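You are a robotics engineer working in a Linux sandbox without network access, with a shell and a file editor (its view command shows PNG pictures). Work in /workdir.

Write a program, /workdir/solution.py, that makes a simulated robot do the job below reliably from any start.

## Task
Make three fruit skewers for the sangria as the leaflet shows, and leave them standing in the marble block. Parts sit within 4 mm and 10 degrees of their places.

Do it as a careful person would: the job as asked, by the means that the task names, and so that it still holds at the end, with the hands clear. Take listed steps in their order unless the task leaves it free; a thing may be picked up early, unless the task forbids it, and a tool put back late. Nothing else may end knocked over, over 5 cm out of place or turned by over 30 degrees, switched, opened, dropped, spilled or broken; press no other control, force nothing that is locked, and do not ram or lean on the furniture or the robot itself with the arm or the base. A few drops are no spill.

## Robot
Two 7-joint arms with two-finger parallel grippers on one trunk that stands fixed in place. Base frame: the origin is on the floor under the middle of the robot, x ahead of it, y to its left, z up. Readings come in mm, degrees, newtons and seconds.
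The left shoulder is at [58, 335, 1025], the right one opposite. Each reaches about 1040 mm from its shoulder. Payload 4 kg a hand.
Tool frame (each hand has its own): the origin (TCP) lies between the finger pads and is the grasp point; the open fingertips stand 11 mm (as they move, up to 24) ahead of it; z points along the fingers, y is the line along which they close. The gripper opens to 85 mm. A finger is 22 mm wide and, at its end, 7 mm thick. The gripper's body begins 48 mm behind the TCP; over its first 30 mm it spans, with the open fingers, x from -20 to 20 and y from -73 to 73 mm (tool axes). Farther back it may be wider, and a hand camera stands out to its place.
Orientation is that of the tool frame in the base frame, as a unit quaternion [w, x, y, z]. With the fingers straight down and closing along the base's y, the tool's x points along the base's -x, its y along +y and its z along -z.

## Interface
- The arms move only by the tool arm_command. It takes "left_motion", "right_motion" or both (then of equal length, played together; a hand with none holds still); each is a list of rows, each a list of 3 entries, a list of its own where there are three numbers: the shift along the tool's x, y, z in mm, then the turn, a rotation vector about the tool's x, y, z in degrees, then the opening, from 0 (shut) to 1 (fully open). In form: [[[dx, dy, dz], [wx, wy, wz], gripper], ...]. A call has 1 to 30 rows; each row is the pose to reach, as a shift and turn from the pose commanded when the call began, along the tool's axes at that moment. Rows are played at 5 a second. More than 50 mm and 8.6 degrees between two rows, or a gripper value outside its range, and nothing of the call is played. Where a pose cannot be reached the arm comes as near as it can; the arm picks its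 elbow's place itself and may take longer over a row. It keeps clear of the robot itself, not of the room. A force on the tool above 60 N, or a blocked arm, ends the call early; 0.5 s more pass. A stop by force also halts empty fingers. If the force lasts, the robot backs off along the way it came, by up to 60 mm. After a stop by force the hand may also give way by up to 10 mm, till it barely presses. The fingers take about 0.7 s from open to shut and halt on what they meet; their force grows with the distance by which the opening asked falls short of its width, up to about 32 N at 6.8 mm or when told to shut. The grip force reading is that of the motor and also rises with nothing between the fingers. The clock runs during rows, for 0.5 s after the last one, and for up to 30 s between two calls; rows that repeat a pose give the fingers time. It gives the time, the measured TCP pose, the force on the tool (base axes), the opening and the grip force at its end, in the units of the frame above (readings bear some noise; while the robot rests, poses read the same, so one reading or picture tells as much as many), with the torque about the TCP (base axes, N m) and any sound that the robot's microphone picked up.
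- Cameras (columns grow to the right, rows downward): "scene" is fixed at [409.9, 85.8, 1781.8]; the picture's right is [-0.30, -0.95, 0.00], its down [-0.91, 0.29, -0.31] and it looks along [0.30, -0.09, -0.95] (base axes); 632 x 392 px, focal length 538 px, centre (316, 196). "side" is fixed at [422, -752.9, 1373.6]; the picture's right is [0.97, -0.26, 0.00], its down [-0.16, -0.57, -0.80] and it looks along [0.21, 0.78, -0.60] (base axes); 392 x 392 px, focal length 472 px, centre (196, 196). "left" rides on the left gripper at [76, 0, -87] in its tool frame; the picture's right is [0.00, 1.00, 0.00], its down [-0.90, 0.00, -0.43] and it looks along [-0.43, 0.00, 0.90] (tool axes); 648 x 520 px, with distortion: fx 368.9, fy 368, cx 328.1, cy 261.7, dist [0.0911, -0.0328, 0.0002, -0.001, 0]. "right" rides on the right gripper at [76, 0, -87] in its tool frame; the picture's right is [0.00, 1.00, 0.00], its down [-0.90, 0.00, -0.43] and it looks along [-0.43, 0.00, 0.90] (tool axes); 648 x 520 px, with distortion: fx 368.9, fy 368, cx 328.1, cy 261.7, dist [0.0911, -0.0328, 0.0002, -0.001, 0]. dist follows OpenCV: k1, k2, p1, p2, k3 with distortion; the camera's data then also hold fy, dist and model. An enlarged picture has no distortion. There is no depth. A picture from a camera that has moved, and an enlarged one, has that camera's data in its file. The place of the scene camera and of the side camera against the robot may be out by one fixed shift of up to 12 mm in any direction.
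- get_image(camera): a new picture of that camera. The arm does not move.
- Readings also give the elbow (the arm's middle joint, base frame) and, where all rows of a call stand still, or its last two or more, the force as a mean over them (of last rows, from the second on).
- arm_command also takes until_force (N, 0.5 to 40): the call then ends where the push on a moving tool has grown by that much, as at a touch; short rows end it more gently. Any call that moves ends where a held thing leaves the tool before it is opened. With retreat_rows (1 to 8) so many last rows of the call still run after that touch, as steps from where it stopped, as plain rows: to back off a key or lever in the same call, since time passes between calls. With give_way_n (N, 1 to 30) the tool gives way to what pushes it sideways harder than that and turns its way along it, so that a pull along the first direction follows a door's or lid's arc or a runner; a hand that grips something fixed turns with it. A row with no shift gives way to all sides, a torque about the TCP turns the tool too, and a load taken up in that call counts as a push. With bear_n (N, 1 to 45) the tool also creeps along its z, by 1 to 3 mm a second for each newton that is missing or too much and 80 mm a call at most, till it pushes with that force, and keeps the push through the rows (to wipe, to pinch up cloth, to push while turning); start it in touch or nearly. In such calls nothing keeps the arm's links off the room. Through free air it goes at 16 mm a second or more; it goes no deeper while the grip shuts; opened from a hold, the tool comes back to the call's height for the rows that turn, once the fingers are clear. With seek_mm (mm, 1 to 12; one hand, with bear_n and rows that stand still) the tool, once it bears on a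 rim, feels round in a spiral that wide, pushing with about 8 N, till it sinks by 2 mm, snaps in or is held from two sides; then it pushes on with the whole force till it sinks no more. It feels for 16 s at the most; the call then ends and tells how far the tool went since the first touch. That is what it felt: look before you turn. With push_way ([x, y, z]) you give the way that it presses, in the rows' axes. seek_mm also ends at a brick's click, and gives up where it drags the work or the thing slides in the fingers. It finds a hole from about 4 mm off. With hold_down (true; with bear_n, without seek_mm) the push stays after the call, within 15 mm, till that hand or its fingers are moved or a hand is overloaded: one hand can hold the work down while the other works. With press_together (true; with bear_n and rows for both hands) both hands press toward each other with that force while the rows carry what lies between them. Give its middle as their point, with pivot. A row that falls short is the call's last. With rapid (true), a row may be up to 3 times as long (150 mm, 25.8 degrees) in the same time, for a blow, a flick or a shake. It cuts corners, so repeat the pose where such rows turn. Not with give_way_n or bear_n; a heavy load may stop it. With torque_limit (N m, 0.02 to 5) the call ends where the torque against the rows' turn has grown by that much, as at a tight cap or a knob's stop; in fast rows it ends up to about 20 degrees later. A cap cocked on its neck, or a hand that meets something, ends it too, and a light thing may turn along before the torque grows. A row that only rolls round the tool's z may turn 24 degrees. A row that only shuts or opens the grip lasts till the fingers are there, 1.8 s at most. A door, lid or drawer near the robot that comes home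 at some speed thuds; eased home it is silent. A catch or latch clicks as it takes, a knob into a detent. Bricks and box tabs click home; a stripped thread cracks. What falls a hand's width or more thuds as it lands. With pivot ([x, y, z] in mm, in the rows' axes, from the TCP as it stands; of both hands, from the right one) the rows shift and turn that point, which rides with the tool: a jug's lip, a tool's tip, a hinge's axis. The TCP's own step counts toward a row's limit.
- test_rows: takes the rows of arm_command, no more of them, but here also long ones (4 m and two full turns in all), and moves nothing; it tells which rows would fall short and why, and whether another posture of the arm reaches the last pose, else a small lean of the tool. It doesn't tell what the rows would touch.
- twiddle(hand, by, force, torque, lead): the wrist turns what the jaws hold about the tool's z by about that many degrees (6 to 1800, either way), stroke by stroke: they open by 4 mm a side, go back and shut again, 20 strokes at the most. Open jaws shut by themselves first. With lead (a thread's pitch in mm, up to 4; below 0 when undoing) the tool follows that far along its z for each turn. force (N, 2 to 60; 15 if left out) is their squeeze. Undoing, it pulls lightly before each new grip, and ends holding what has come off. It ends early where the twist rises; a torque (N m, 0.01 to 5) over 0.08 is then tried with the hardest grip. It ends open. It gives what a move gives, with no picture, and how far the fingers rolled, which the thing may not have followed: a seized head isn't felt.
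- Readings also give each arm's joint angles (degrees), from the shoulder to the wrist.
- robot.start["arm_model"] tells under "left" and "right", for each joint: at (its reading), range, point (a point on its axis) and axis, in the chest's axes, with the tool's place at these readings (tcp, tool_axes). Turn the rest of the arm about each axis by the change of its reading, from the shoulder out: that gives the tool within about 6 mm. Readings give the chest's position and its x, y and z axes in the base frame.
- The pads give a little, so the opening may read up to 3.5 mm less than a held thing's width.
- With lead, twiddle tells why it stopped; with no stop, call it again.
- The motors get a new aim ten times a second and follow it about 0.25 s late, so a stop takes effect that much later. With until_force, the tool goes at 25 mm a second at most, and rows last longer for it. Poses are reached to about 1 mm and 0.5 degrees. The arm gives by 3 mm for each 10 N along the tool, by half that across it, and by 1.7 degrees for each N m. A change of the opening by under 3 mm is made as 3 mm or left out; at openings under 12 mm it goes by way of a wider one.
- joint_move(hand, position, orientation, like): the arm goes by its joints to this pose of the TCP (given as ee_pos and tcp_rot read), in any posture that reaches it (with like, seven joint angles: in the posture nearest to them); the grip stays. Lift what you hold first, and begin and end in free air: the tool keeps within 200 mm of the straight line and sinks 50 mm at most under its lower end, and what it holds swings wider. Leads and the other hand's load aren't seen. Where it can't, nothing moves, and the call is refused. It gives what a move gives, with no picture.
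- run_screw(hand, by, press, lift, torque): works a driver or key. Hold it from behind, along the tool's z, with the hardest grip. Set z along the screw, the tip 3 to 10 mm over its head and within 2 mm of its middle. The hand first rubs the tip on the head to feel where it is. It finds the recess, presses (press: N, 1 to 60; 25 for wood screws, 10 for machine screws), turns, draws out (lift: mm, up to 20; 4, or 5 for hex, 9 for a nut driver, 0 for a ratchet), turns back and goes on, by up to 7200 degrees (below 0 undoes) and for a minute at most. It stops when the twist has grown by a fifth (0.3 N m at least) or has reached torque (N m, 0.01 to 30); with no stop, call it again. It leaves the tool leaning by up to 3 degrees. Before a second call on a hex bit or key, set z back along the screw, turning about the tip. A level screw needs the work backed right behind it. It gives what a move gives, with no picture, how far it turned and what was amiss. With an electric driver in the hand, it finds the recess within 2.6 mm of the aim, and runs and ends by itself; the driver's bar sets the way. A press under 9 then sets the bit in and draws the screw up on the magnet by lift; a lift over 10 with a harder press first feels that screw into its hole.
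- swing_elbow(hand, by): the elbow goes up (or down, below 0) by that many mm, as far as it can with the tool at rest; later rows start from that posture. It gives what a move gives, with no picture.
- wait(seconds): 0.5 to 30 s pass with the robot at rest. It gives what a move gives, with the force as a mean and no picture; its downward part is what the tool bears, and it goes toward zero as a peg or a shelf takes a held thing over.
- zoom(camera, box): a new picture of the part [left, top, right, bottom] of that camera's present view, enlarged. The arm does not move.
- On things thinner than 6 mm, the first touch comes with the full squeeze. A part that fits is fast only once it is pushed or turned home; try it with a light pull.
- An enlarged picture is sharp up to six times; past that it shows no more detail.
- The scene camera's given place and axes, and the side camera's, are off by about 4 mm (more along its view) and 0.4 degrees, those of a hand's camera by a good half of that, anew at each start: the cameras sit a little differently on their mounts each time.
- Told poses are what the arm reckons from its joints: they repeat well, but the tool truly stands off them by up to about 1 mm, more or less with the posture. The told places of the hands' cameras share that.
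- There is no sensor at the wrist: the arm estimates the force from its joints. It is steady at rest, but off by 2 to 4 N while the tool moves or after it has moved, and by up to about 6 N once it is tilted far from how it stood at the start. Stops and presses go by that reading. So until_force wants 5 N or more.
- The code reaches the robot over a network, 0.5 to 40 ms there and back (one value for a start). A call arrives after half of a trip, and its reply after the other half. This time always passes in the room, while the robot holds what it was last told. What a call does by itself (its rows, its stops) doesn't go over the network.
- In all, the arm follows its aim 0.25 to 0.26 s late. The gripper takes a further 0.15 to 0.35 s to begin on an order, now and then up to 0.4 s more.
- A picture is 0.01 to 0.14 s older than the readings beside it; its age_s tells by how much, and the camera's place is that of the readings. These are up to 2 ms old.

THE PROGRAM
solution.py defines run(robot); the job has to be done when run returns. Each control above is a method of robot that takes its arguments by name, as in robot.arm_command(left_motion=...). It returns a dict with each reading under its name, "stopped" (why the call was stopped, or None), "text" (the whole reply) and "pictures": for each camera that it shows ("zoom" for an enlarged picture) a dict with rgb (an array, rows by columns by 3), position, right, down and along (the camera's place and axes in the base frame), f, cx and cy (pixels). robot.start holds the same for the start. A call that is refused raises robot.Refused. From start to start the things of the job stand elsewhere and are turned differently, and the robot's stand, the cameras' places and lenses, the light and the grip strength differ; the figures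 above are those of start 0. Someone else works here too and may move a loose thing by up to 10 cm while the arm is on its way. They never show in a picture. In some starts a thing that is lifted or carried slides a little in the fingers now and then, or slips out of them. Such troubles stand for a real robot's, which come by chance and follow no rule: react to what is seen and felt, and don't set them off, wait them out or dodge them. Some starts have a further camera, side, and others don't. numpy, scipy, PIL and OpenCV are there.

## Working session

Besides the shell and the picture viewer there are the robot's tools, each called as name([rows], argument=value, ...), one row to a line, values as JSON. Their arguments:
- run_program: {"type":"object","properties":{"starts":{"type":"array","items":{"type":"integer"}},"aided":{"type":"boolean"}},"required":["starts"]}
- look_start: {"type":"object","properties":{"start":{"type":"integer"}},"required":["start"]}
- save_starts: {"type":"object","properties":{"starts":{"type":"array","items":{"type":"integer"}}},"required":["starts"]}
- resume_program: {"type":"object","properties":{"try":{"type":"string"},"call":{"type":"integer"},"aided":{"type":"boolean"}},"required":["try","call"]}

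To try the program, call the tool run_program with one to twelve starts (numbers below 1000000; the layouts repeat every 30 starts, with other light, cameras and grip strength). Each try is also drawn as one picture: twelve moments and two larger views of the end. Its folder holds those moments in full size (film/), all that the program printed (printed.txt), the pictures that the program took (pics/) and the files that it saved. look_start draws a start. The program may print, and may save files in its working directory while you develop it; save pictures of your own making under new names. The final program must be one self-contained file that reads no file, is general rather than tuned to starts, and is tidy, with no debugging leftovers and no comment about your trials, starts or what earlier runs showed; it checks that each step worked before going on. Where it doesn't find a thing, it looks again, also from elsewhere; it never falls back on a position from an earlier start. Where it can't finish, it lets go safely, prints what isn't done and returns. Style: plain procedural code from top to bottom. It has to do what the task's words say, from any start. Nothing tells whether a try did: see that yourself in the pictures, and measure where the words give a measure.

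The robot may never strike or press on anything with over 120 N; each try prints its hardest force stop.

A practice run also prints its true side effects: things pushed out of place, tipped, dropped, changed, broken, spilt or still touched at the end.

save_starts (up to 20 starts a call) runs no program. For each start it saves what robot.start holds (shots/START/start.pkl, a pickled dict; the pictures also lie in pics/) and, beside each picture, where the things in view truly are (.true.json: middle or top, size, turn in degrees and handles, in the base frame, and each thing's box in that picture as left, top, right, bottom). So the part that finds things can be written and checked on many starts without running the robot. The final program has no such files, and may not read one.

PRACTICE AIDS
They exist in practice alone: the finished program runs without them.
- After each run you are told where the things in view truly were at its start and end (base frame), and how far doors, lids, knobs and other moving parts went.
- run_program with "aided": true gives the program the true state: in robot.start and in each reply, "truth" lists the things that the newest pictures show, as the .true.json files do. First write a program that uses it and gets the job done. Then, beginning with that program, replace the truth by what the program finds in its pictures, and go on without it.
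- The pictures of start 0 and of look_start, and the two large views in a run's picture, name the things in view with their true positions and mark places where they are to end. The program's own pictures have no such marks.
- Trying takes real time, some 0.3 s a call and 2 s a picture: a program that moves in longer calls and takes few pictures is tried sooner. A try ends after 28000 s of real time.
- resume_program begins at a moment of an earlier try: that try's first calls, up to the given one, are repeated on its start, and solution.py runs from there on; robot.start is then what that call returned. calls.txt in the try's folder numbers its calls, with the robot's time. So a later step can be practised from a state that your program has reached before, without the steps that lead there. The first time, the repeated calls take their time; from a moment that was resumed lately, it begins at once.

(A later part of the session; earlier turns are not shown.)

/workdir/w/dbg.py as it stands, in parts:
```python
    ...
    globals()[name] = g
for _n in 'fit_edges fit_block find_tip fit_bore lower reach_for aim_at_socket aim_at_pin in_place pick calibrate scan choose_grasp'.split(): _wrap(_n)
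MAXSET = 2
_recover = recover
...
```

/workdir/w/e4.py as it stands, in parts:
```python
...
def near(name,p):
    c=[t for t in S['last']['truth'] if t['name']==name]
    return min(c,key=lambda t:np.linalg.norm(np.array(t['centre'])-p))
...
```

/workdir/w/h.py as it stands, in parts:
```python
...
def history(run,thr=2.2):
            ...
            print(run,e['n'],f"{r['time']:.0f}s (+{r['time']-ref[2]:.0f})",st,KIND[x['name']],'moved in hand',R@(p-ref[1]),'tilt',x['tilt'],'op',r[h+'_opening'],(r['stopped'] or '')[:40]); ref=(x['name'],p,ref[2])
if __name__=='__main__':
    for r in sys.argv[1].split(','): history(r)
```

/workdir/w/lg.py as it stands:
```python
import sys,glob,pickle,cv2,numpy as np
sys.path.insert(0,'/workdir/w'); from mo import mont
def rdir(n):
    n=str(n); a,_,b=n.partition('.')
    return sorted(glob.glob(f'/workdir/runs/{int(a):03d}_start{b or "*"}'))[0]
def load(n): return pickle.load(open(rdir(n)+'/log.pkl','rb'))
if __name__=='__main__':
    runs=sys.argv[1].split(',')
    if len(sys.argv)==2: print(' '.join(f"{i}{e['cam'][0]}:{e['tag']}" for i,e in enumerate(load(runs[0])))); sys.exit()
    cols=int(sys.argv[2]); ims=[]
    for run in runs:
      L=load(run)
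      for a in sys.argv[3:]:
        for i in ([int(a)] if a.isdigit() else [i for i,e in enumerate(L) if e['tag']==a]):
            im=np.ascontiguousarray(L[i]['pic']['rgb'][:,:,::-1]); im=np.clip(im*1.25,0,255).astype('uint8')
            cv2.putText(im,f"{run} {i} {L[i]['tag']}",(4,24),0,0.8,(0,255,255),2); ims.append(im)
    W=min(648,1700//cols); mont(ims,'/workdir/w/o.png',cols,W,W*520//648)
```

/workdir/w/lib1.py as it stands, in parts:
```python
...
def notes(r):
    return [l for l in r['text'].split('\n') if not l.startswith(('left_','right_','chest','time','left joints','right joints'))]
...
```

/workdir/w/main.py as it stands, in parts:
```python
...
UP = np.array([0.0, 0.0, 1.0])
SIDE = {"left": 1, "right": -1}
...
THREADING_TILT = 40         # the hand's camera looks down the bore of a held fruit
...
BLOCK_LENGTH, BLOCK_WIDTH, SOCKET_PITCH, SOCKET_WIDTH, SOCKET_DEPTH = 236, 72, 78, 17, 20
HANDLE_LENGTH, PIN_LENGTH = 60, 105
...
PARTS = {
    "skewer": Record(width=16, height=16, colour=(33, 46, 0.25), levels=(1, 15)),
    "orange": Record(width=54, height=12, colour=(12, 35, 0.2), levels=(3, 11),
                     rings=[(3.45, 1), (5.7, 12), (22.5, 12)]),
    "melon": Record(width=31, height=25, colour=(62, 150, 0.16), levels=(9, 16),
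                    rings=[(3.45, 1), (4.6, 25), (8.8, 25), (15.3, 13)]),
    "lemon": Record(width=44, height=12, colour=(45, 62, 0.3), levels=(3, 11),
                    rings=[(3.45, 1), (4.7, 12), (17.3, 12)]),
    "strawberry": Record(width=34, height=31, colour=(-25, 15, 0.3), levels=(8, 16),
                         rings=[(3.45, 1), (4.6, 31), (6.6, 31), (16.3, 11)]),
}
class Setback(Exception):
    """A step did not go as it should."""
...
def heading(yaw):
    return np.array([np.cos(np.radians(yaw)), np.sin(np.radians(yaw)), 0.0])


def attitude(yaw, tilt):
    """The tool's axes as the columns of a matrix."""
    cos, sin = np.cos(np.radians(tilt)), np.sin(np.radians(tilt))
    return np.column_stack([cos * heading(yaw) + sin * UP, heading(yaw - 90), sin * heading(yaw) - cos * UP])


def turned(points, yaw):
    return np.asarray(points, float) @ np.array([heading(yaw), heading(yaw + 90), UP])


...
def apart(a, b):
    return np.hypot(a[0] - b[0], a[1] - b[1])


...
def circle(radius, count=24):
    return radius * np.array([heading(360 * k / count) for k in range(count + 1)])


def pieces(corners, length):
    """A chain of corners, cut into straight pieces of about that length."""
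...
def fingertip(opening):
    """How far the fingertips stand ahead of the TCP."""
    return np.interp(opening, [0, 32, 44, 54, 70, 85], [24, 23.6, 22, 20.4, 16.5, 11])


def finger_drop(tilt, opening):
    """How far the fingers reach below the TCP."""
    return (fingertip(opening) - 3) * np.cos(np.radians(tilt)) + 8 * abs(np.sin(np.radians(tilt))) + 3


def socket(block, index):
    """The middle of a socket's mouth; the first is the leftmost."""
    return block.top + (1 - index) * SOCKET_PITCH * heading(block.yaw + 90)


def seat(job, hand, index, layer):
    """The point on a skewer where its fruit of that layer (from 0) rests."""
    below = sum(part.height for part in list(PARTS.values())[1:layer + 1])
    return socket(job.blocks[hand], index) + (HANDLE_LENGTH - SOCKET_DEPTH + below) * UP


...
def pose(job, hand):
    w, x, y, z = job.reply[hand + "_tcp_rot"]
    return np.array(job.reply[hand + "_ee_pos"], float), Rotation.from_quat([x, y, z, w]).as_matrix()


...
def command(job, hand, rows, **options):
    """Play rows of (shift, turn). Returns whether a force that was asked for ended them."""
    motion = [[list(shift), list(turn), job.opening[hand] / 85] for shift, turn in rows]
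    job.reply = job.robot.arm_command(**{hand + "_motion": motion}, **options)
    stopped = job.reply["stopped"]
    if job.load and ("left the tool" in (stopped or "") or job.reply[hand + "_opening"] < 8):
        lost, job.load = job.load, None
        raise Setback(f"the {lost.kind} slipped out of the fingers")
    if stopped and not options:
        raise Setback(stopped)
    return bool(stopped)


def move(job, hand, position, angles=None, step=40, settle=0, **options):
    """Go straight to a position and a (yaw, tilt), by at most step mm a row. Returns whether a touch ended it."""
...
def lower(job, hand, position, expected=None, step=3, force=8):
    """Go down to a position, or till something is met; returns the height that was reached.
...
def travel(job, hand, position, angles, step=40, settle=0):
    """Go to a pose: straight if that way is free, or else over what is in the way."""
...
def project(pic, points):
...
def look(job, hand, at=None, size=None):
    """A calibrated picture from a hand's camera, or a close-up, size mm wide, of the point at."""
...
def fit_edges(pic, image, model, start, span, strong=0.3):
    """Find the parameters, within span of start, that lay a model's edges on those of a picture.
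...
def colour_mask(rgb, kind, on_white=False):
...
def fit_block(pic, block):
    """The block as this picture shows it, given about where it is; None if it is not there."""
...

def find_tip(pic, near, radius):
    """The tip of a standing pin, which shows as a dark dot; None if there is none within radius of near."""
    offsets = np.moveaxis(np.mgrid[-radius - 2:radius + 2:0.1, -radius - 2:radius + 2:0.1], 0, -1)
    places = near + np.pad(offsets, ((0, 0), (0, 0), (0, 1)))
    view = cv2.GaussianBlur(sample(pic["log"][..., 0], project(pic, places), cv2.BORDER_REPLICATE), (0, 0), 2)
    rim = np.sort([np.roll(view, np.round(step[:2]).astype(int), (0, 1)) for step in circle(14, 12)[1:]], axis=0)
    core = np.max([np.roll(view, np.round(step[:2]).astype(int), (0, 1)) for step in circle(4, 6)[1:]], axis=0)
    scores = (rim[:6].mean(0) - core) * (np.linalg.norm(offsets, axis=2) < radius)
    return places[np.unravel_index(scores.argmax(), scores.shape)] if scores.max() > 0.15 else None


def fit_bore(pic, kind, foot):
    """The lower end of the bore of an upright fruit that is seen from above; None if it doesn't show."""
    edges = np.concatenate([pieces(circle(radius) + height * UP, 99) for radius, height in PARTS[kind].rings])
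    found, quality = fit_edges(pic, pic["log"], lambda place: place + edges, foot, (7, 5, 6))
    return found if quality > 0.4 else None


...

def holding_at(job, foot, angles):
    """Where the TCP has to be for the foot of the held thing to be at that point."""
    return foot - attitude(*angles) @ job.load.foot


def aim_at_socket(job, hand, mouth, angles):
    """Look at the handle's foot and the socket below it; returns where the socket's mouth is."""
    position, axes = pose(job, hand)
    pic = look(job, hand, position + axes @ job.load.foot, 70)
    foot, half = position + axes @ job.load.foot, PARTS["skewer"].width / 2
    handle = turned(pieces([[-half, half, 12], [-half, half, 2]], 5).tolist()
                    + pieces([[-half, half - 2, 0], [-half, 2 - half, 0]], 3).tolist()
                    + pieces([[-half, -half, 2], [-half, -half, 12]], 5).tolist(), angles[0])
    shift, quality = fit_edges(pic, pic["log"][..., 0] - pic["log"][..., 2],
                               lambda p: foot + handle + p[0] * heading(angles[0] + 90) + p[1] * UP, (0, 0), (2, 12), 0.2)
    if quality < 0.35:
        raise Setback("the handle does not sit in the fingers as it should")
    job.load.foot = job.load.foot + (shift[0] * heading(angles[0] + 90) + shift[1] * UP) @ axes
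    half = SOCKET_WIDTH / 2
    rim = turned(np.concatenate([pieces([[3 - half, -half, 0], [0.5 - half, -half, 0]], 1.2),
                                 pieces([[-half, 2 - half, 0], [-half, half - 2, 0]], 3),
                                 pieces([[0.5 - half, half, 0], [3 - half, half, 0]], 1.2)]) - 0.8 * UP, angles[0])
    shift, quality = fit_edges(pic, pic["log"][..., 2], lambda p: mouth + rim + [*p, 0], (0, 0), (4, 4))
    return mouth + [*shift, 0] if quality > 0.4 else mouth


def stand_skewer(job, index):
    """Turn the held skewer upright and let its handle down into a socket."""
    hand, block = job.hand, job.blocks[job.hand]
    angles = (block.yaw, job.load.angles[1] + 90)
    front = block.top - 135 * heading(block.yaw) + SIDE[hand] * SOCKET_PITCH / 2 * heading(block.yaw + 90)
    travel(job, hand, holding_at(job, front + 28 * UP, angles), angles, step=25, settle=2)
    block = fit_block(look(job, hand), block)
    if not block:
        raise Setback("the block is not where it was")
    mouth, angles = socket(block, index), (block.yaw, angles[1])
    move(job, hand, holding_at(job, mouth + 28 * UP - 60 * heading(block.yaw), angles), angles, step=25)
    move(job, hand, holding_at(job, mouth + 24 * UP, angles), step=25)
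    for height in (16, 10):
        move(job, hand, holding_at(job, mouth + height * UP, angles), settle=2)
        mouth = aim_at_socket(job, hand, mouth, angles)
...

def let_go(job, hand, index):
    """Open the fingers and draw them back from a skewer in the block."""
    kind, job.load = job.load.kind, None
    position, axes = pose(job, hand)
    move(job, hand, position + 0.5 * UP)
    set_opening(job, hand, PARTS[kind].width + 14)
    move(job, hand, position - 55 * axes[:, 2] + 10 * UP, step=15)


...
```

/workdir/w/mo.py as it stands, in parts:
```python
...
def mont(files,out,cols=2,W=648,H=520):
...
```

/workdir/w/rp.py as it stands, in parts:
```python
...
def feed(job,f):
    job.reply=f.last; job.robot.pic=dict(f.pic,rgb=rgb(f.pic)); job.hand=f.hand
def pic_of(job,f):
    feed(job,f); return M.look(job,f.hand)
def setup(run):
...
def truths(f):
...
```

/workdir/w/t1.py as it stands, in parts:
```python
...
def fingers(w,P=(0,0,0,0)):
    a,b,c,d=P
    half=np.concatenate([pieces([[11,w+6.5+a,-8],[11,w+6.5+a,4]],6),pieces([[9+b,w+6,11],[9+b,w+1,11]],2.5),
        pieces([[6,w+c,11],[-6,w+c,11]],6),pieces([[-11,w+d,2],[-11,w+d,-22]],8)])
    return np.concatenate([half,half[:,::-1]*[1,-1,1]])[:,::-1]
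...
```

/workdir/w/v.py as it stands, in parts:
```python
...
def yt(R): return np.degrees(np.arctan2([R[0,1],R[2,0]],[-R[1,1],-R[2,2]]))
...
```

```bash
cd /workdir; python3 - <<'E'
s=open('w/main.py').read()
s=s.replace('''    return (fingertip(opening) - 3) * np.cos(np.radians(tilt)) + 8 * abs(np.sin(np.radians(tilt))) + 3
''','''    return fingertip(opening) * np.cos(np.radians(tilt)) + 11 * abs(np.sin(np.radians(tilt)))
''')
s=s.replace('''def find_tip(pic, near, radius):
    """The tip of a standing pin, which shows as a dark dot; None if there is none within radius of near."""
''','''def fit_handle(pic, foot, yaw, span, sunk=False):
    """The foot of an upright handle that is seen from behind and above; None if it doesn't show."""
    half, top = PARTS["skewer"].width / 2, HANDLE_LENGTH
    side = np.concatenate([pieces([[-half, -half, 22], [-half, -half, 50]], 14),
                           pieces([[half, 1 - half, top], [half, -3.5, top]], 1.5)]
                          + ([] if sunk else [pieces([[-half, 0, 0], [-half, 2 - half, 0]], 2)]))
    edges = np.concatenate([side, side[:, ::-1] * [1, -1, 1]])
    image = cv2.GaussianBlur(colour_mask(pic["rgb"], "skewer").astype(np.float32), (0, 0), 1)
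    shift, quality = fit_edges(pic, image, lambda shift: foot + turned(edges + shift, yaw), (0, 0, 0), span, 0.7)
    return foot + turned(shift, yaw) if quality > 0.45 else None


def fit_pin(pic, tip, yaw):
    """The tip of a standing pin that is seen from behind and above; None if it doesn't show."""
    side = pieces([[1.1, 0, 0], [0.95, 0.55, 0], [0.4, 1, 0], [0.7, 2.4, -10], [0, 2.5, -15], [0, 2.5, -30]], 4)
    edges = turned(np.concatenate([side, side * [1, -1, 1]]), yaw)
    shift, quality = fit_edges(pic, pic["log"], lambda shift: tip + edges + [*shift, 0], (0, 0), (8, 8))
    return tip + [*shift, 0] if quality > 0.5 else None


def find_tip(pic, near, radius):
    """The tip of a pin in a fruit's shade, which shows as a dark dot; None if there is none within radius of near."""
''')
open('w/main.py','w').write(s)
E
cd w; cat > tf.py <<'E'
from rp import *
np.set_printoptions(precision=1)
CAP={}
_fe=M.fit_edges
def fe(pic,image,model,start,span,strong=0.3):
    o=_fe(pic,image,model,start,span,strong); CAP['seg']=model(o[0]); CAP['q']=o[1]; return o
M.fit_edges=fe
def over(pic,txt,centre=None,half=None):
    im=np.clip(pic['rgb'][:,:,::-1]*1.25,0,255).astype('uint8').copy()
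    for a,b in M.project(pic,CAP['seg']): cv2.line(im,tuple(np.round(a*16).astype(int)),tuple(np.round(b*16).astype(int)),(255,0,0),1,cv2.LINE_AA,4)
    if centre is not None:
        im=cv2.resize(cv2.getRectSubPix(im,(2*half,2*half),tuple(float(x) for x in M.project(pic,centre))),(200,200),interpolation=cv2.INTER_AREA)
    cv2.putText(im,txt,(2,14 if half else 30),0,0.45 if half else 1,(0,255,255),1 if half else 2); return im
def setup2(run):
    if run=='6.0':
        fb=M.find_block; M.find_block=lambda pic:Record(top=np.array([0,0,778.]),yaw=0)
        try: return setup(run)
        finally: M.find_block=fb
    return setup(run)
if __name__=='__main__':
  ims=[]
  for run in sys.argv[2].split(','):
    job,F=setup2(run)
    for f in F:
        if not f.zoom: continue
        T=truths(f); feed(job,f); t,R=M.pose(job,f.hand); yaw,tilt=yt(R)
        if sys.argv[1]=='handle' and tilt>60 and f.last[f.hand+'_opening']<18:
            sk=min([x for x in T if x.kind=='skewer'],key=lambda x:np.linalg.norm(x.at-t)); foot=sk.at-[0,0,82.5]
            pic=pic_of(job,f); g=M.fit_handle(pic,foot+[1,0,3],yaw,(4,2,20) if foot[2]>778 else (0.1,2,20),foot[2]<=778)
            print(run,f.n,f.tag[-14:],foot[2],None if g is None else g-foot,round(CAP['q'],2)); ims.append(over(pic,f'{run}:{f.n}'))
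        if sys.argv[1]=='pin' and 35<tilt<45 and t[2]>930:
            sks=[x for x in T if x.kind=='skewer' and x.at[2]>830]
            if not sks: continue
            sk=min(sks,key=lambda x:M.apart(x.at,t)); tip=sk.at+[0,0,82.5]
            if M.apart(tip,t)<25: continue
            pic=pic_of(job,f); g=M.fit_pin(pic,tip+[2,-2,0],yaw)
            print(run,f.n,f.tag[-14:],round(M.apart(tip,t)),None if g is None else g-tip,round(CAP['q'],2)); ims.append(over(pic,f'{run}:{f.n}',tip,int(pic['f']/130*9)))
  if sys.argv[1]=='pin': mont(ims[:48],'o.png',8,200,200)
  else: mont(ims[:20],'o.png',5,320,256)
E
timeout 400 python3 tf.py pin 10.2,6.0,7.1,7.4
```

```text
10.2 122 thread_fruit 50 [0.7 1.1 0. ] 0.9
10.2 124 thread_fruit 44 [0.5 1.1 0. ] 0.68
10.2 126 thread_fruit 59 [0.8 1.1 0. ] 0.99
10.2 181 thread_fruit 52 [ 0.5 -0.2  0. ] 0.95
10.2 183 thread_fruit 45 [-3.8  1.6  0. ] 0.6
10.2 185 thread_fruit 61 [ 0.6 -0.4  0. ] 0.99
6.0 37 fprez 69 [ 0.9 -0.   0. ] 0.98
6.0 44 fprez 70 [ 1.  -0.1  0. ] 0.99
6.0 51 fprez 71 [0.5 0.  0. ] 0.88
6.0 58 fprez 72 [6.7 1.1 0. ] 0.67
6.0 65 fprez 72 [6.3 1.1 0. ] 0.69
6.0 72 fprez 73 [6.3 0.9 0. ] 0.7
6.0 79 fprez 71 [7.2 1.9 0. ] 0.71
6.0 86 fprez 70 None 0.48
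6.0 93 fprez 67 [ 0.7 -0.5  0. ] 0.73
6.0 100 fprez 74 [5.9 0.9 0. ] 0.61
6.0 107 fprez 71 [ 2.2 -0.5  0. ] 0.68
6.0 114 fprez 72 None 0.32
```

View /workdir/w/o.png

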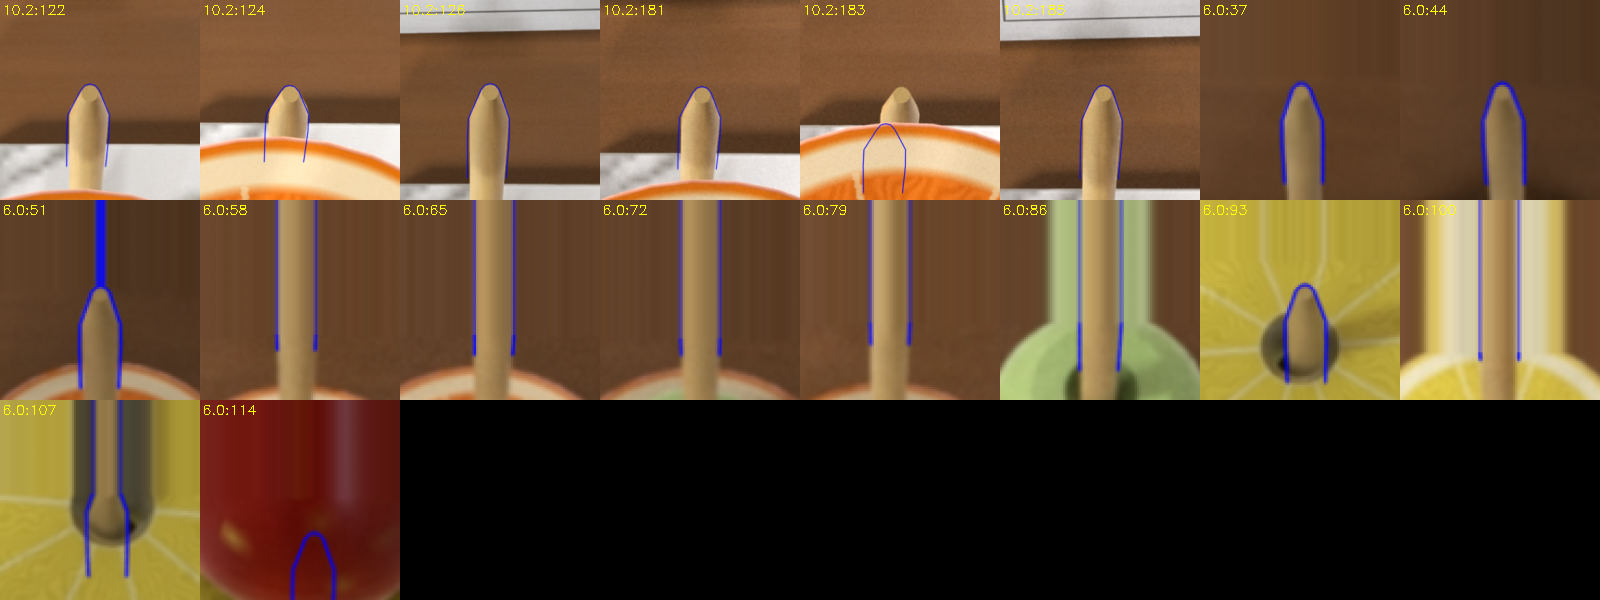

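```bash
cd /workdir/w; timeout 400 python3 tf.py handle 10.2,6.0,7.1,7.3,7.4
```

```text
10.2 27 /aim_at_socket 793.5 None 0.4
10.2 29 /aim_at_socket 782.5 None 0.31
10.2 36 /aim_at_socket 763.5 None 0.19
10.2 43 /aim_at_socket 770.5 None 0.22
10.2 68 /aim_at_socket 792.5 None 0.41
10.2 70 /aim_at_socket 783.5 None 0.37
10.2 96 /aim_at_socket 792.5 None 0.45
10.2 98 /aim_at_socket 782.5 None 0.43
6.0 9 skmouthz 781.5 None 0.39
6.0 19 skmouthz 783.5 None 0.4
6.0 29 skmouthz 757.5 None 0.0
7.1 9 skabovez 803.5 None 0.39
7.1 11 skabovez 800.5 None 0.41
7.1 13 skabovez 757.5 None 0.0
7.3 9 skabovez 803.5 None 0.31
7.4 9 skabovez 802.5 None 0.41
7.4 11 skabovez 803.5 None 0.43
7.4 13 skabovez 802.5 None 0.4
```

View /workdir/w/o.png

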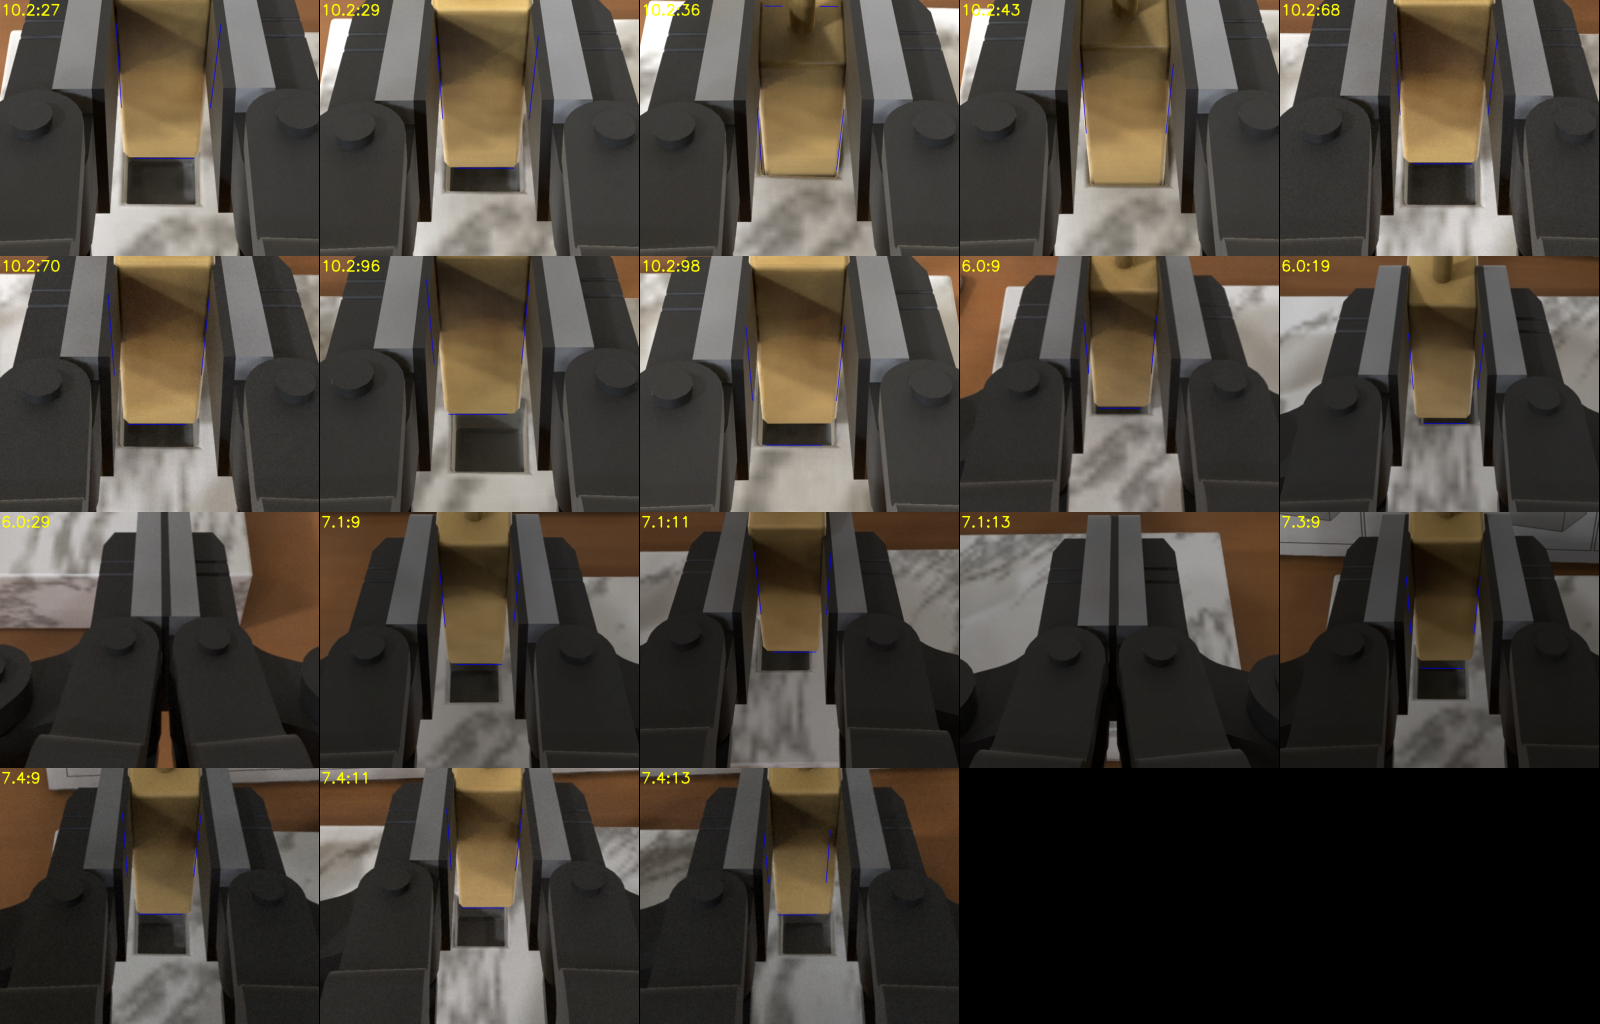

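```bash
cd /workdir/w; timeout 400 python3 - <<'E'
from tf import *
ims=[]
for run,ns in(('10.2',(98,64)),('7.3',(9,)),('6.0',(8,19))):
    job,F=setup2(run)
    for f in F:
        if f.n in ns:
            pic=pic_of(job,f); c=pic['rgb']
            if not f.zoom: c=cv2.resize(c[230:420,230:430],(500,475),interpolation=cv2.INTER_CUBIC)
            h,s,v=cv2.split(cv2.cvtColor(c,cv2.COLOR_RGB2HSV))
            g=lambda a:np.repeat(np.clip(a*255,0,255).astype('uint8')[...,None],3,2)
            ims+=[np.clip(c[:,:,::-1]*1.3,0,255).astype('uint8'),g(s*1.5),g((h-20)/30),g(np.clip((s-0.27)/0.15,0,1)*np.clip((h-29)/7,0,1)*(h<60))]
mont(ims,'o.png',4,300,240)
E
```

```text
(no output)
```

View /workdir/w/o.png

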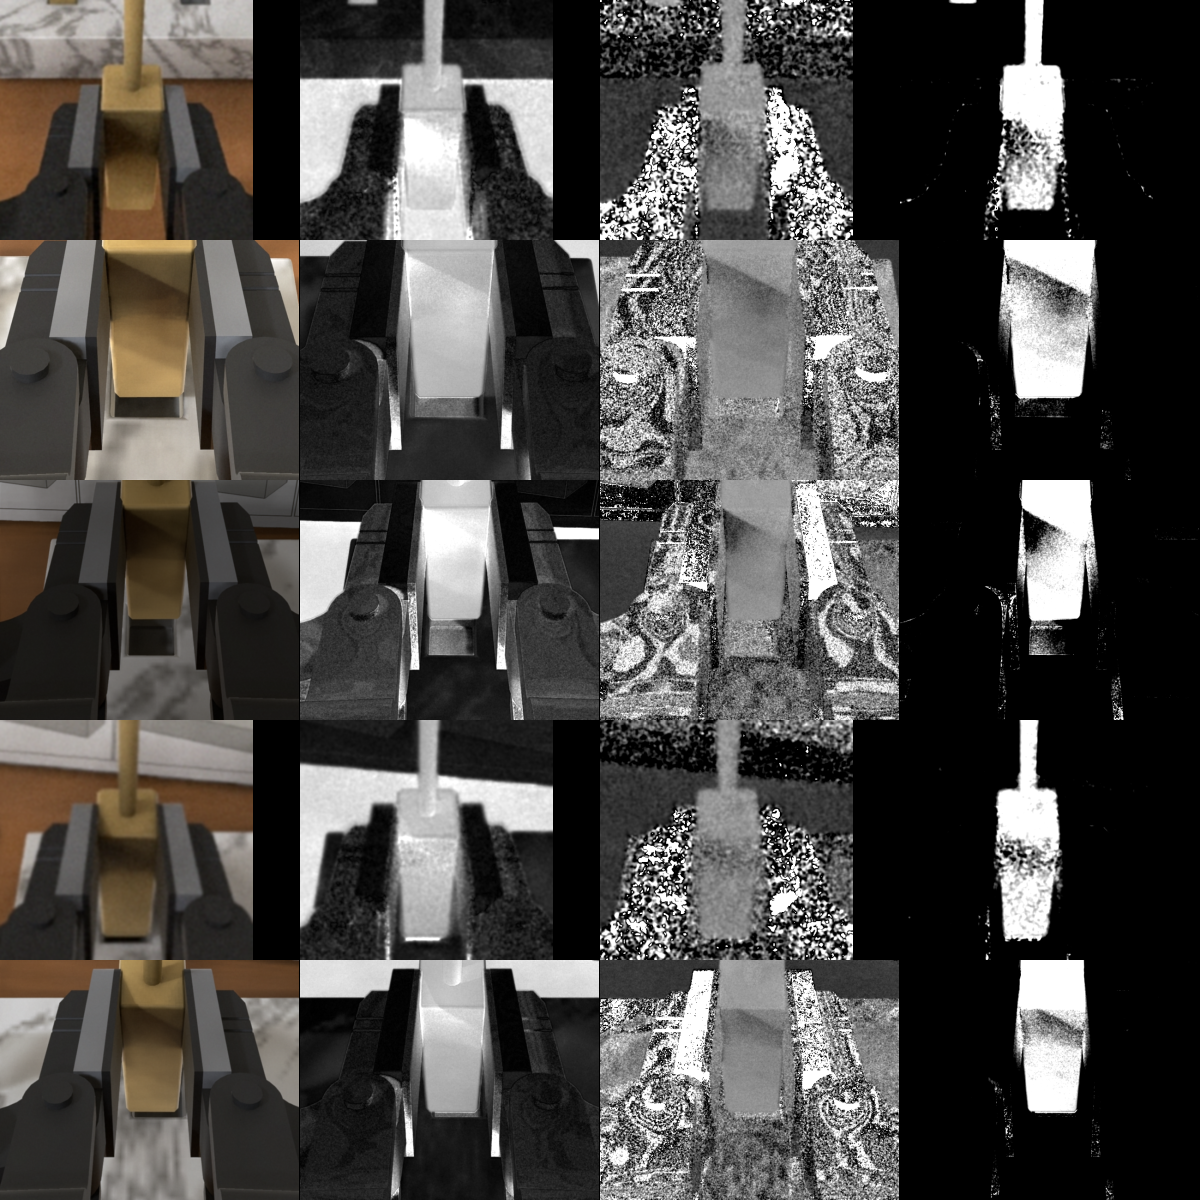

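```bash
cd /workdir; python3 - <<'E'
s=open('w/main.py').read()
a=s.index('def fit_handle'); b=s.index('def fit_pin')
s=s[:a]+'''def fit_handle(pic, foot, yaw, span, sunk=False):
    """The foot of an upright handle that is seen from behind and above; None if it doesn't show."""
    half, top = PARTS["skewer"].width / 2 - 0.2, HANDLE_LENGTH - 0.2
    side = [pieces([[0, -half, top], [6, -half, top]], 6), pieces([[half, 1 - half, top], [half, -3.8, top]], 1)]
    if not sunk:
        side += [pieces([[-half, 0, 0.2], [-half, 2 - half, 0.2]], 2), pieces([[-half, -half, 3], [-half, -half, 15]], 6)]
    edges = np.concatenate(side + [part[:, ::-1] * [1, -1, 1] for part in side])
    hue, saturation, _ = cv2.split(cv2.cvtColor(pic["rgb"], cv2.COLOR_RGB2HSV))
    bamboo = np.interp(hue, [28, 35, 50, 60], [0, 1, 1, 0]) * np.interp(saturation, [0.25, 0.42], [0, 1])
    shift, quality = fit_edges(pic, bamboo, lambda shift: foot + turned(edges + shift, yaw), (0, 0, 0), span, 0.7)
    return foot + turned(shift, yaw) if quality > 0.4 else None


'''+s[b:]
s=s.replace("return tip + [*shift, 0] if quality > 0.5 else None","return tip + [*shift, 0] if quality > 0.72 else None")
open('w/main.py','w').write(s)
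s=open('w/tf.py').read()
s=s.replace("        if not f.zoom: continue\n","        if not f.zoom and sys.argv[1]!='handle': continue\n")
s=s.replace("f.last[f.hand+'_opening']<18:","12<f.last[f.hand+'_opening']<18 and f.zoom==(len(sys.argv)>3):")
s=s.replace("ims.append(over(pic,f'{run}:{f.n}'))","ims.append(over(pic,f'{run}:{f.n}',foot+[0,0,35],int(pic['f']/130*25)))")
s=s.replace("else: mont(ims[:20],'o.png',5,320,256)","else: mont(ims[:24],'o.png',8,200,200)")
open('w/tf.py','w').write(s)
E
cd w; timeout 400 python3 tf.py handle 10.2,6.0,7.1,7.2,7.3,7.4,7.5,7.6
```

```text
10.2 23 stand_skewer 807.5 [-0.2  0.4  0.5] 0.43
10.2 64 stand_skewer 805.5 [ 1.2 -0.1 -2.4] 0.75
10.2 92 stand_skewer 805.5 [ 2.   1.1 -2.1] 0.76
6.0 6 skpre 781.5 [ 1.9  1.1 -2.9] 0.74
6.0 7 skabove 802.5 [ 0.4  0.4 -1.4] 0.65
6.0 8 skmouth 781.5 [-0.1  0.2 -0.1] 0.67
6.0 10 skin 758.5 [ 1.1 -0.1 -1.5] 0.76
6.0 16 skpre 780.5 [ 0.9  0.6 -0.8] 0.77
6.0 17 skabove 802.5 [-0.8  0.1  1.1] 0.67
6.0 18 skmouth 783.5 [-0.3  0.9  0.6] 0.62
6.0 20 skin 758.5 [ 0.7  1.  -1.7] 0.76
```

View /workdir/w/o.png

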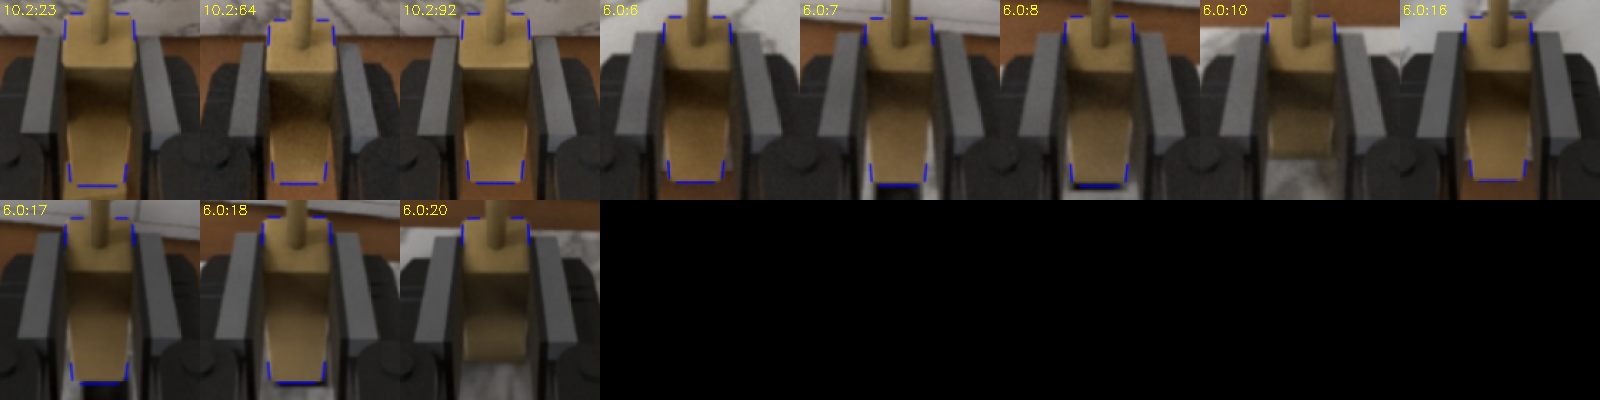

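```bash
cd /workdir/w; cat > tb.py <<'E'
from tf import *
import collections
D=collections.defaultdict(list); ims=[]
for run in sys.argv[1].split(','):
    job,F=setup2(run)
    for f in F:
        if not f.zoom: continue
        T=truths(f); feed(job,f); t,R=M.pose(job,f.hand); yaw,tilt=yt(R)
        T=[x for x in T if x.kind!='skewer' and np.linalg.norm(x.at-t)<28]
        if not(35<tilt<45 and t[2]>930 and T): continue
        x=T[0]; foot=x.at-[0,0,M.PARTS[x.kind].height/2]; pic=pic_of(job,f)
        if np.abs(M.project(pic,foot)-[324,260]).max()>110: continue
        g=M.fit_bore(pic,x.kind,foot+[1,1,0])
        if g is None: print(run,f.n,x.kind,'none',CAP['q']); continue
        q=CAP['q']; D[x.kind].append([*(g-foot),q*10])
        if len(D[x.kind])%3==1: ims.append(over(pic,f'{run}:{f.n}',foot,int(pic['f']/130*26)))
        # radii with height fixed to the truth
        g0=np.append(g[:2],foot[2]); rr=[]
        for r,h in M.PARTS[x.kind].rings:
            o=_fe=M.fit_edges(pic,pic['log'],lambda p:g0+M.pieces(M.circle(p[0])+[p[1],p[2],h],99),(r,0,0),(0.25*r**.5,1,1)); rr+=[o[0][0],o[1]]
        D[x.kind+' r'].append(rr)
np.set_printoptions(precision=2)
for k,v in sorted(D.items()): print(k,len(v),np.mean(v,0),np.std(v,0))
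mont(ims[:24],'o.png',6,250,250)
E
timeout 550 python3 tb.py 10.2,6.0,7.1,7.2,7.3,7.4,7.5,7.6
```

```text
lemon 4 [0.87 0.12 1.32 6.26] [0.4  0.67 0.48 0.28]
lemon r 4 [ 3.43  0.69  5.12  0.68 17.41  0.7 ] [0.05 0.12 0.05 0.07 0.06 0.06]
melon 3 [ 0.9   0.27 -3.08  5.95] [0.26 0.38 0.72 0.14]
melon r 3 [ 3.55  0.79  4.12  0.7   8.97  0.66 14.71  0.77] [0.05 0.01 0.01 0.01 0.05 0.01 0.05 0.  ]
orange 9 [ 0.89  0.07 -4.97  7.75] [0.31 0.42 0.55 0.51]
orange r 9 [ 3.39  0.88  6.27  0.91 21.57  0.85] [0.11 0.15 0.05 0.02 0.09 0.04]
strawberry 3 [ 0.85 -0.46 -0.24  7.66] [0.23 0.36 0.45 0.33]
strawberry r 3 [ 3.66  0.87  4.73  0.82  6.73  0.97 16.07  0.9 ] [0.06 0.03 0.03 0.01 0.01 0.01 0.04 0.02]
```

View /workdir/w/o.png

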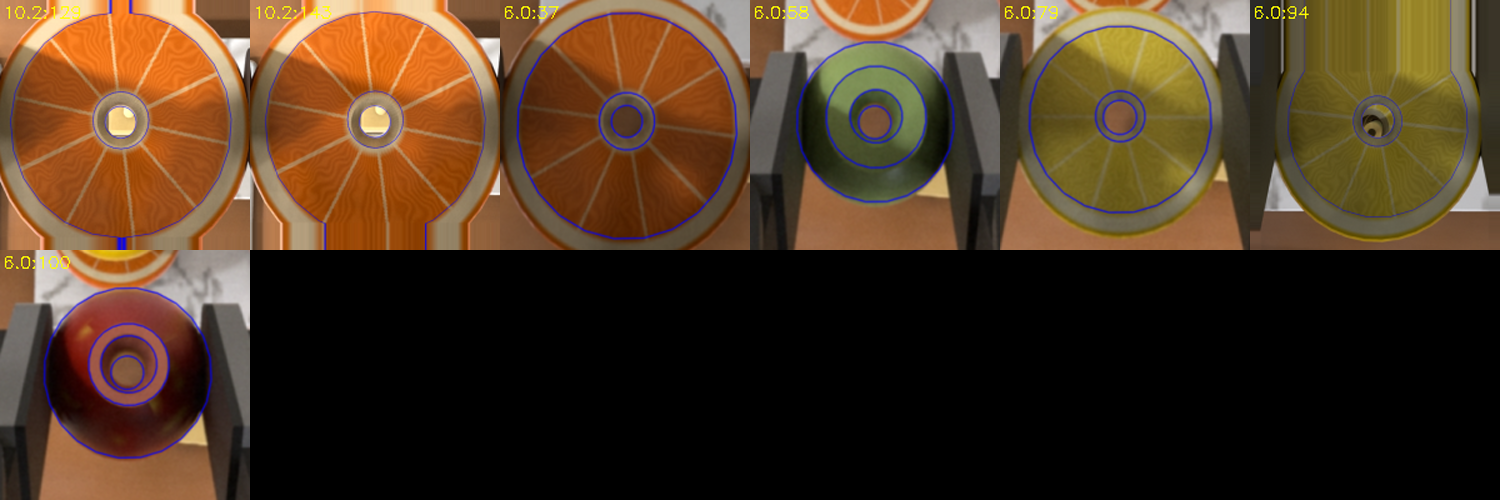

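```bash
cd /workdir; python3 - <<'E'
s=open('w/main.py').read()
s=s.replace("rings=[(3.45, 1), (5.7, 12), (22.5, 12)]","rings=[(3.5, 1), (6.25, 12), (21.6, 12)]")
s=s.replace("rings=[(3.45, 1), (4.6, 25), (8.8, 25), (15.3, 13)]","rings=[(3.5, 1), (4.15, 25), (8.95, 25), (14.75, 13)]")
s=s.replace("rings=[(3.45, 1), (4.7, 12), (17.3, 12)]","rings=[(3.5, 1), (5.1, 12), (17.4, 12)]")
s=s.replace("rings=[(3.45, 1), (4.6, 31), (6.6, 31), (16.3, 11)]","rings=[(3.5, 1), (4.7, 31), (6.7, 31), (16.1, 11)]")
s=s.replace("lambda place: place + edges, foot, (7, 5, 6))","lambda place: place + edges, foot, (7, 4, 10))")
a=s.index('def holding_at'); b=s.index('def let_go')
s=s[:a]+'''def holding_at(job, foot, angles):
    """Where the TCP has to be for the foot of the held thing to be at that point."""
    return foot - attitude(*angles) @ job.load.foot


def held_foot(job):
    """Where the foot of the held thing is reckoned to be."""
    position, axes = pose(job, job.hand)
    return position + axes @ job.load.foot


def note_foot(job, foot):
    """Keep how the held thing sits in the fingers, given where a picture shows its foot."""
    if foot is None:
        raise Setback(f"the {job.load.kind} does not sit in the fingers as it should")
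    position, axes = pose(job, job.hand)
    job.load.foot = (foot - position) @ axes


def aim_at_socket(job, mouth, yaw):
    """Look at the held handle and the socket below it; returns where the socket's mouth is."""
    pic = look(job, job.hand, held_foot(job) + 36 * UP, 80)
    note_foot(job, fit_handle(pic, held_foot(job), yaw, (4, 2, 20)))
    half = SOCKET_WIDTH / 2
    rim = turned(np.concatenate([pieces([[3 - half, -half, 0], [0.5 - half, -half, 0]], 1.2),
                                 pieces([[-half, 2 - half, 0], [-half, half - 2, 0]], 3),
                                 pieces([[0.5 - half, half, 0], [3 - half, half, 0]], 1.2)]) - 0.8 * UP, yaw)
    shift, quality = fit_edges(pic, pic["log"][..., 2], lambda shift: mouth + rim + [*shift, 0], (0, 0), (5, 5))
    return mouth + [*shift, 0] if quality > 0.6 else mouth


def handle_is_in(job, mouth, yaw):
    """Whether the held handle stands deep in the socket, also if it has slid in the fingers."""
    foot = held_foot(job)
    if foot[2] > mouth[2] - SOCKET_DEPTH + 4:
        foot = fit_handle(look(job, job.hand, foot + 36 * UP, 80), foot - 8 * UP, yaw, (0.1, 2, 16), sunk=True)
    return foot is not None and foot[2] < mouth[2] - SOCKET_DEPTH / 2


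def stand_skewer(job, index):
    """Turn the held skewer upright and let its handle down into a socket."""
    hand, block = job.hand, job.blocks[job.hand]
    angles = (block.yaw, job.load.angles[1] + 90)
    front = block.top - 135 * heading(block.yaw) + SIDE[hand] * SOCKET_PITCH / 2 * heading(block.yaw + 90)
    travel(job, hand, holding_at(job, front + 28 * UP, angles), angles, step=25, settle=2)
    block = fit_block(look(job, hand), block)
    if not block:
        raise Setback("the block is not where it was")
    mouth, angles = socket(block, index), (block.yaw, angles[1])
    move(job, hand, holding_at(job, mouth + 28 * UP - 60 * heading(block.yaw), angles), angles, step=25)
    move(job, hand, holding_at(job, mouth + 24 * UP, angles), step=25, settle=2)
    for attempt in range(3):
        mouth = aim_at_socket(job, mouth, block.yaw)
        lower(job, hand, holding_at(job, mouth + 9 * UP, angles), step=5)
        if not handle_is_in(job, mouth, block.yaw):
            mouth = aim_at_socket(job, mouth, block.yaw)
            at_mouth = holding_at(job, mouth, angles)
            lower(job, hand, at_mouth + 4 * UP)
            lower(job, hand, at_mouth - (SOCKET_DEPTH + 6) * UP, at_mouth[2] - SOCKET_DEPTH + 4, step=2)
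        if attempt and not handle_is_in(job, mouth, block.yaw):
            command(job, hand, [(np.zeros(3), np.zeros(3))] * 3, bear_n=8, seek_mm=3,
                    push_way=list(-UP @ pose(job, hand)[1]))
        if handle_is_in(job, mouth, block.yaw):
            return let_go(job, hand)
        move(job, hand, pose(job, hand)[0] + 22 * UP, step=10, settle=2)
    raise Setback("the handle does not go into the socket")


def look_down_bore(job):
    """Find how the held fruit sits in the fingers; returns the picture."""
    pic = look(job, job.hand, held_foot(job), 1.2 * PARTS[job.load.kind].width + 16)
    note_foot(job, fit_bore(pic, job.load.kind, held_foot(job)))
    return pic


def aim_at_pin(job, tip, angles):
    """Bring the held fruit's bore over a pin's tip, looking through it; returns where the tip is."""
    for _ in range(4):
        move(job, job.hand, holding_at(job, tip + 10 * UP, angles), step=20, settle=2)
        pic = look_down_bore(job)
        foot = held_foot(job)
        sight = foot - pic["position"]
        seen = find_tip(pic, foot + sight * (tip[2] - foot[2]) / sight[2], 2.8)
        tip = tip if seen is None else seen
        if apart(tip, foot) < 1.5:
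            break
    return tip


def thread_fruit(job, index):
    """Carry the held fruit to a skewer, low over the table, and slide it down the pin."""
    hand, block = job.hand, job.blocks[job.hand]
    angles, ahead = (block.yaw, THREADING_TILT), heading(block.yaw)
    rest = seat(job, hand, index, len(job.stacks[index]) - 1)
    tip = seat(job, hand, index, 0) + PIN_LENGTH * UP
    here = pose(job, hand)[0]
    front = holding_at(job, tip - 115 * ahead, angles)
    if here[0] > front[0]:
        travel(job, hand, np.array([front[0], *here[1:]]), job.load.angles, step=25)
    travel(job, hand, np.array([*front[:2], here[2]]), angles, step=25)
    move(job, hand, front + 12 * UP, step=25)
    for back in (58, 68, 50):
        move(job, hand, holding_at(job, tip + 12 * UP - back * ahead, angles), step=25, settle=2)
        seen = fit_pin(look(job, hand, tip - 10 * UP, 40), tip, block.yaw)
        if seen is not None:
            break
    else:
        raise Setback("the pin is not where it should be")
    tip = seen
    look_down_bore(job)
    for _ in range(3):
        tip = aim_at_pin(job, tip, angles)
        at_tip = holding_at(job, tip, angles)
        lower(job, hand, at_tip + 5 * UP)
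        if lower(job, hand, at_tip - 16 * UP, step=2, force=6) < at_tip[2] - 12:
            seated = holding_at(job, np.append(tip[:2], rest[2]), angles)
            lower(job, hand, seated + 8 * UP, step=5)
            if lower(job, hand, seated - 9 * UP, seated[2] + 5, step=2, force=6) > seated[2] - 6:
                return let_go(job, hand)
        move(job, hand, np.append(pose(job, hand)[0][:2], at_tip[2] + 10), step=10)
    raise Setback(f"the {job.load.kind} does not go onto the pin")


'''+s[b:]
s=s.replace("def let_go(job, hand, index):","def let_go(job, hand):")
open('w/main.py','w').write(s)
s=open('w/dbg.py').read()
s=s.replace("'fit_edges fit_block","'fit_handle fit_pin handle_is_in fit_edges fit_block")
open('w/dbg.py','w').write(s)
E
cat > mk.sh <<'E'
cd /workdir; cat w/main.py w/dbg.py > solution.py; python3 -c "
import ast;ast.parse(open('/workdir/solution.py').read())"; python3 -m pyflakes solution.py 2>/dev/null
E
sh mk.sh
```

```text
(no output)
```

run_program(starts=[2], aided=true)

```text
start 2: the program ran to its end; ended at 666 s after 417 calls; force stops 0; side effects: none; picture: runs/011_start2/film.png
truly, at the start (base frame, mm): marble block middle [761.0, -11.0, 759.0], turned -91.0 degrees; bamboo skewer middle [584.0, -47.0, 748.0], turned 94.0 degrees; orange wheel middle [776.0, -242.0, 755.0], turned 34.0 degrees; melon ball middle [583.0, 284.0, 761.0], turned 155.0 degrees; lemon wheel middle [755.0, 283.0, 755.0], turned -16.0 degrees; cored strawberry middle [595.0, -318.0, 764.0], turned -116.0 degrees; bamboo skewer middle [635.0, 24.0, 748.0], turned -82.0 degrees; orange wheel middle [601.0, -222.0, 755.0], turned -16.0 degrees; melon ball middle [667.0, 285.0, 761.0], turned -39.0 degrees; lemon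 wheel middle [668.0, 187.0, 755.0], turned -82.0 degrees; cored strawberry middle [585.0, 191.0, 764.0], turned 135.0 degrees; bamboo skewer middle [687.0, 13.0, 748.0], turned 86.0 degrees; orange wheel middle [680.0, -327.0, 755.0], turned -31.0 degrees; melon ball middle [754.0, 190.0, 761.0], turned 107.0 degrees; lemon wheel middle [691.0, -237.0, 755.0], turned 72.0 degrees; cored strawberry middle [764.0, -342.0, 764.0], turned -121.0 degrees
truly, at the end (base frame, mm): marble block middle [761.0, -11.0, 759.0], turned -91.0 degrees; bamboo skewer middle [760.0, -89.0, 840.0], turned 0.0 degrees; orange wheel middle [760.0, -12.0, 824.0], turned -17.0 degrees; melon ball middle [761.0, -11.0, 842.0], turned -156.0 degrees; lemon wheel middle [762.0, 68.0, 861.0], turned 34.0 degrees; cored strawberry middle [762.0, -11.0, 882.0], turned -165.0 degrees; bamboo skewer middle [761.0, -11.0, 840.0], turned -1.0 degrees; orange wheel middle [763.0, 67.0, 824.0], turned -66.0 degrees; melon ball middle [762.0, 68.0, 842.0], turned 11.0 degrees; lemon wheel middle [761.0, -12.0, 861.0], turned -32.0 degrees; cored strawberry middle [763.0, 67.0, 882.0], turned -176.0 degrees; bamboo skewer middle [763.0, 67.0, 840.0], turned 0.0 degrees; orange wheel middle [760.0, -89.0, 824.0], turned -72.0 degrees; melon ball middle [759.0, -88.0, 842.0], turned 158.0 degrees; lemon wheel middle [760.0, -89.0, 861.0], turned 20.0 degrees; cored strawberry middle [760.0, -89.0, 882.0], turned -170.0 degrees
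Skewer 1: done
Skewer 2: done
Skewer 3: done
calls 417 real 429
```

```bash
cd /workdir; cp w/main.py w/main_v1.py; sed -i 's/^MAXSET = 2/MAXSET = 4/' w/dbg.py; sh mk.sh; cd w; cat > s.py <<'E'
"""summary of a run: fit qualities, aim errors, slides"""
from h import *
import collections,glob
def summary(run):
    L=load(run); Q=collections.defaultdict(list); n=0; cnt=collections.Counter(); notes=[]
    for e in L:
        if e['t']=='call':
            n=e['n']
            if 'seek_mm' in e['kw']: notes.append(f'seek@{n}')
            if e['name']=='joint_move': cnt['joint_move']+=1
            s=e['r'].get('stopped') or ''
            if s and 'as was asked' not in s: notes.append(f'{n}:{s[:70]}')
            if 'out of reach' in e['r']['text']: notes.append(f'reach@{n}')
            if 'thud' in e['r']['text']: notes.append(f'thud@{n}')
        if e['t']=='refused': notes.append('REFUSED '+e['why'][:80])
        if e['t']=='fn':
            cnt[e['name']]+=1
            if e['name']=='fit_edges': Q[e['by']].append(e['out'][1])
            if e['name'] in('fit_pin','find_tip','fit_bore','fit_handle','fit_block') and e['out'] is None: notes.append(f"{e['name']}-None@{n}")
            if e['name']=='in_place' and not e['out']: notes.append(f'notinplace@{n}')
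    print(run,'calls',n,'minq',{k:round(float(min(v)),2) for k,v in Q.items()},{k:cnt[k] for k in('pick','scan','aim_at_socket','aim_at_pin','fit_bore','joint_move')}); print('   ',' '.join(notes)); history(run,3)
if __name__=='__main__':
    for r in sys.argv[1].split(','):
        if '.' in r: summary(r)
        else:
            for d in sorted(glob.glob(f'/workdir/runs/{int(r):03d}_start*')): summary(r+'.'+d.split('start')[1])
E
sed -i 's/return sorted(glob.glob(f.\/workdir\/runs\/{int(a):03d}_start{b or "\*"}.))\[0\]/return sorted(glob.glob(f"\/workdir\/runs\/{int(a):03d}_start{b or chr(42)}"))[0]/' lg.py; python3 s.py 11
```

```text
11.2 calls 417 minq {'calibrate': 0.75, 'fit_block': 0.73, 'fit_handle': 0.71, 'aim_at_socket': 0.55, 'fit_pin': 0.82, 'fit_bore': 0.66} {'pick': 15, 'scan': 37, 'aim_at_socket': 6, 'aim_at_pin': 12, 'fit_bore': 24, 'joint_move': 7}
    
```

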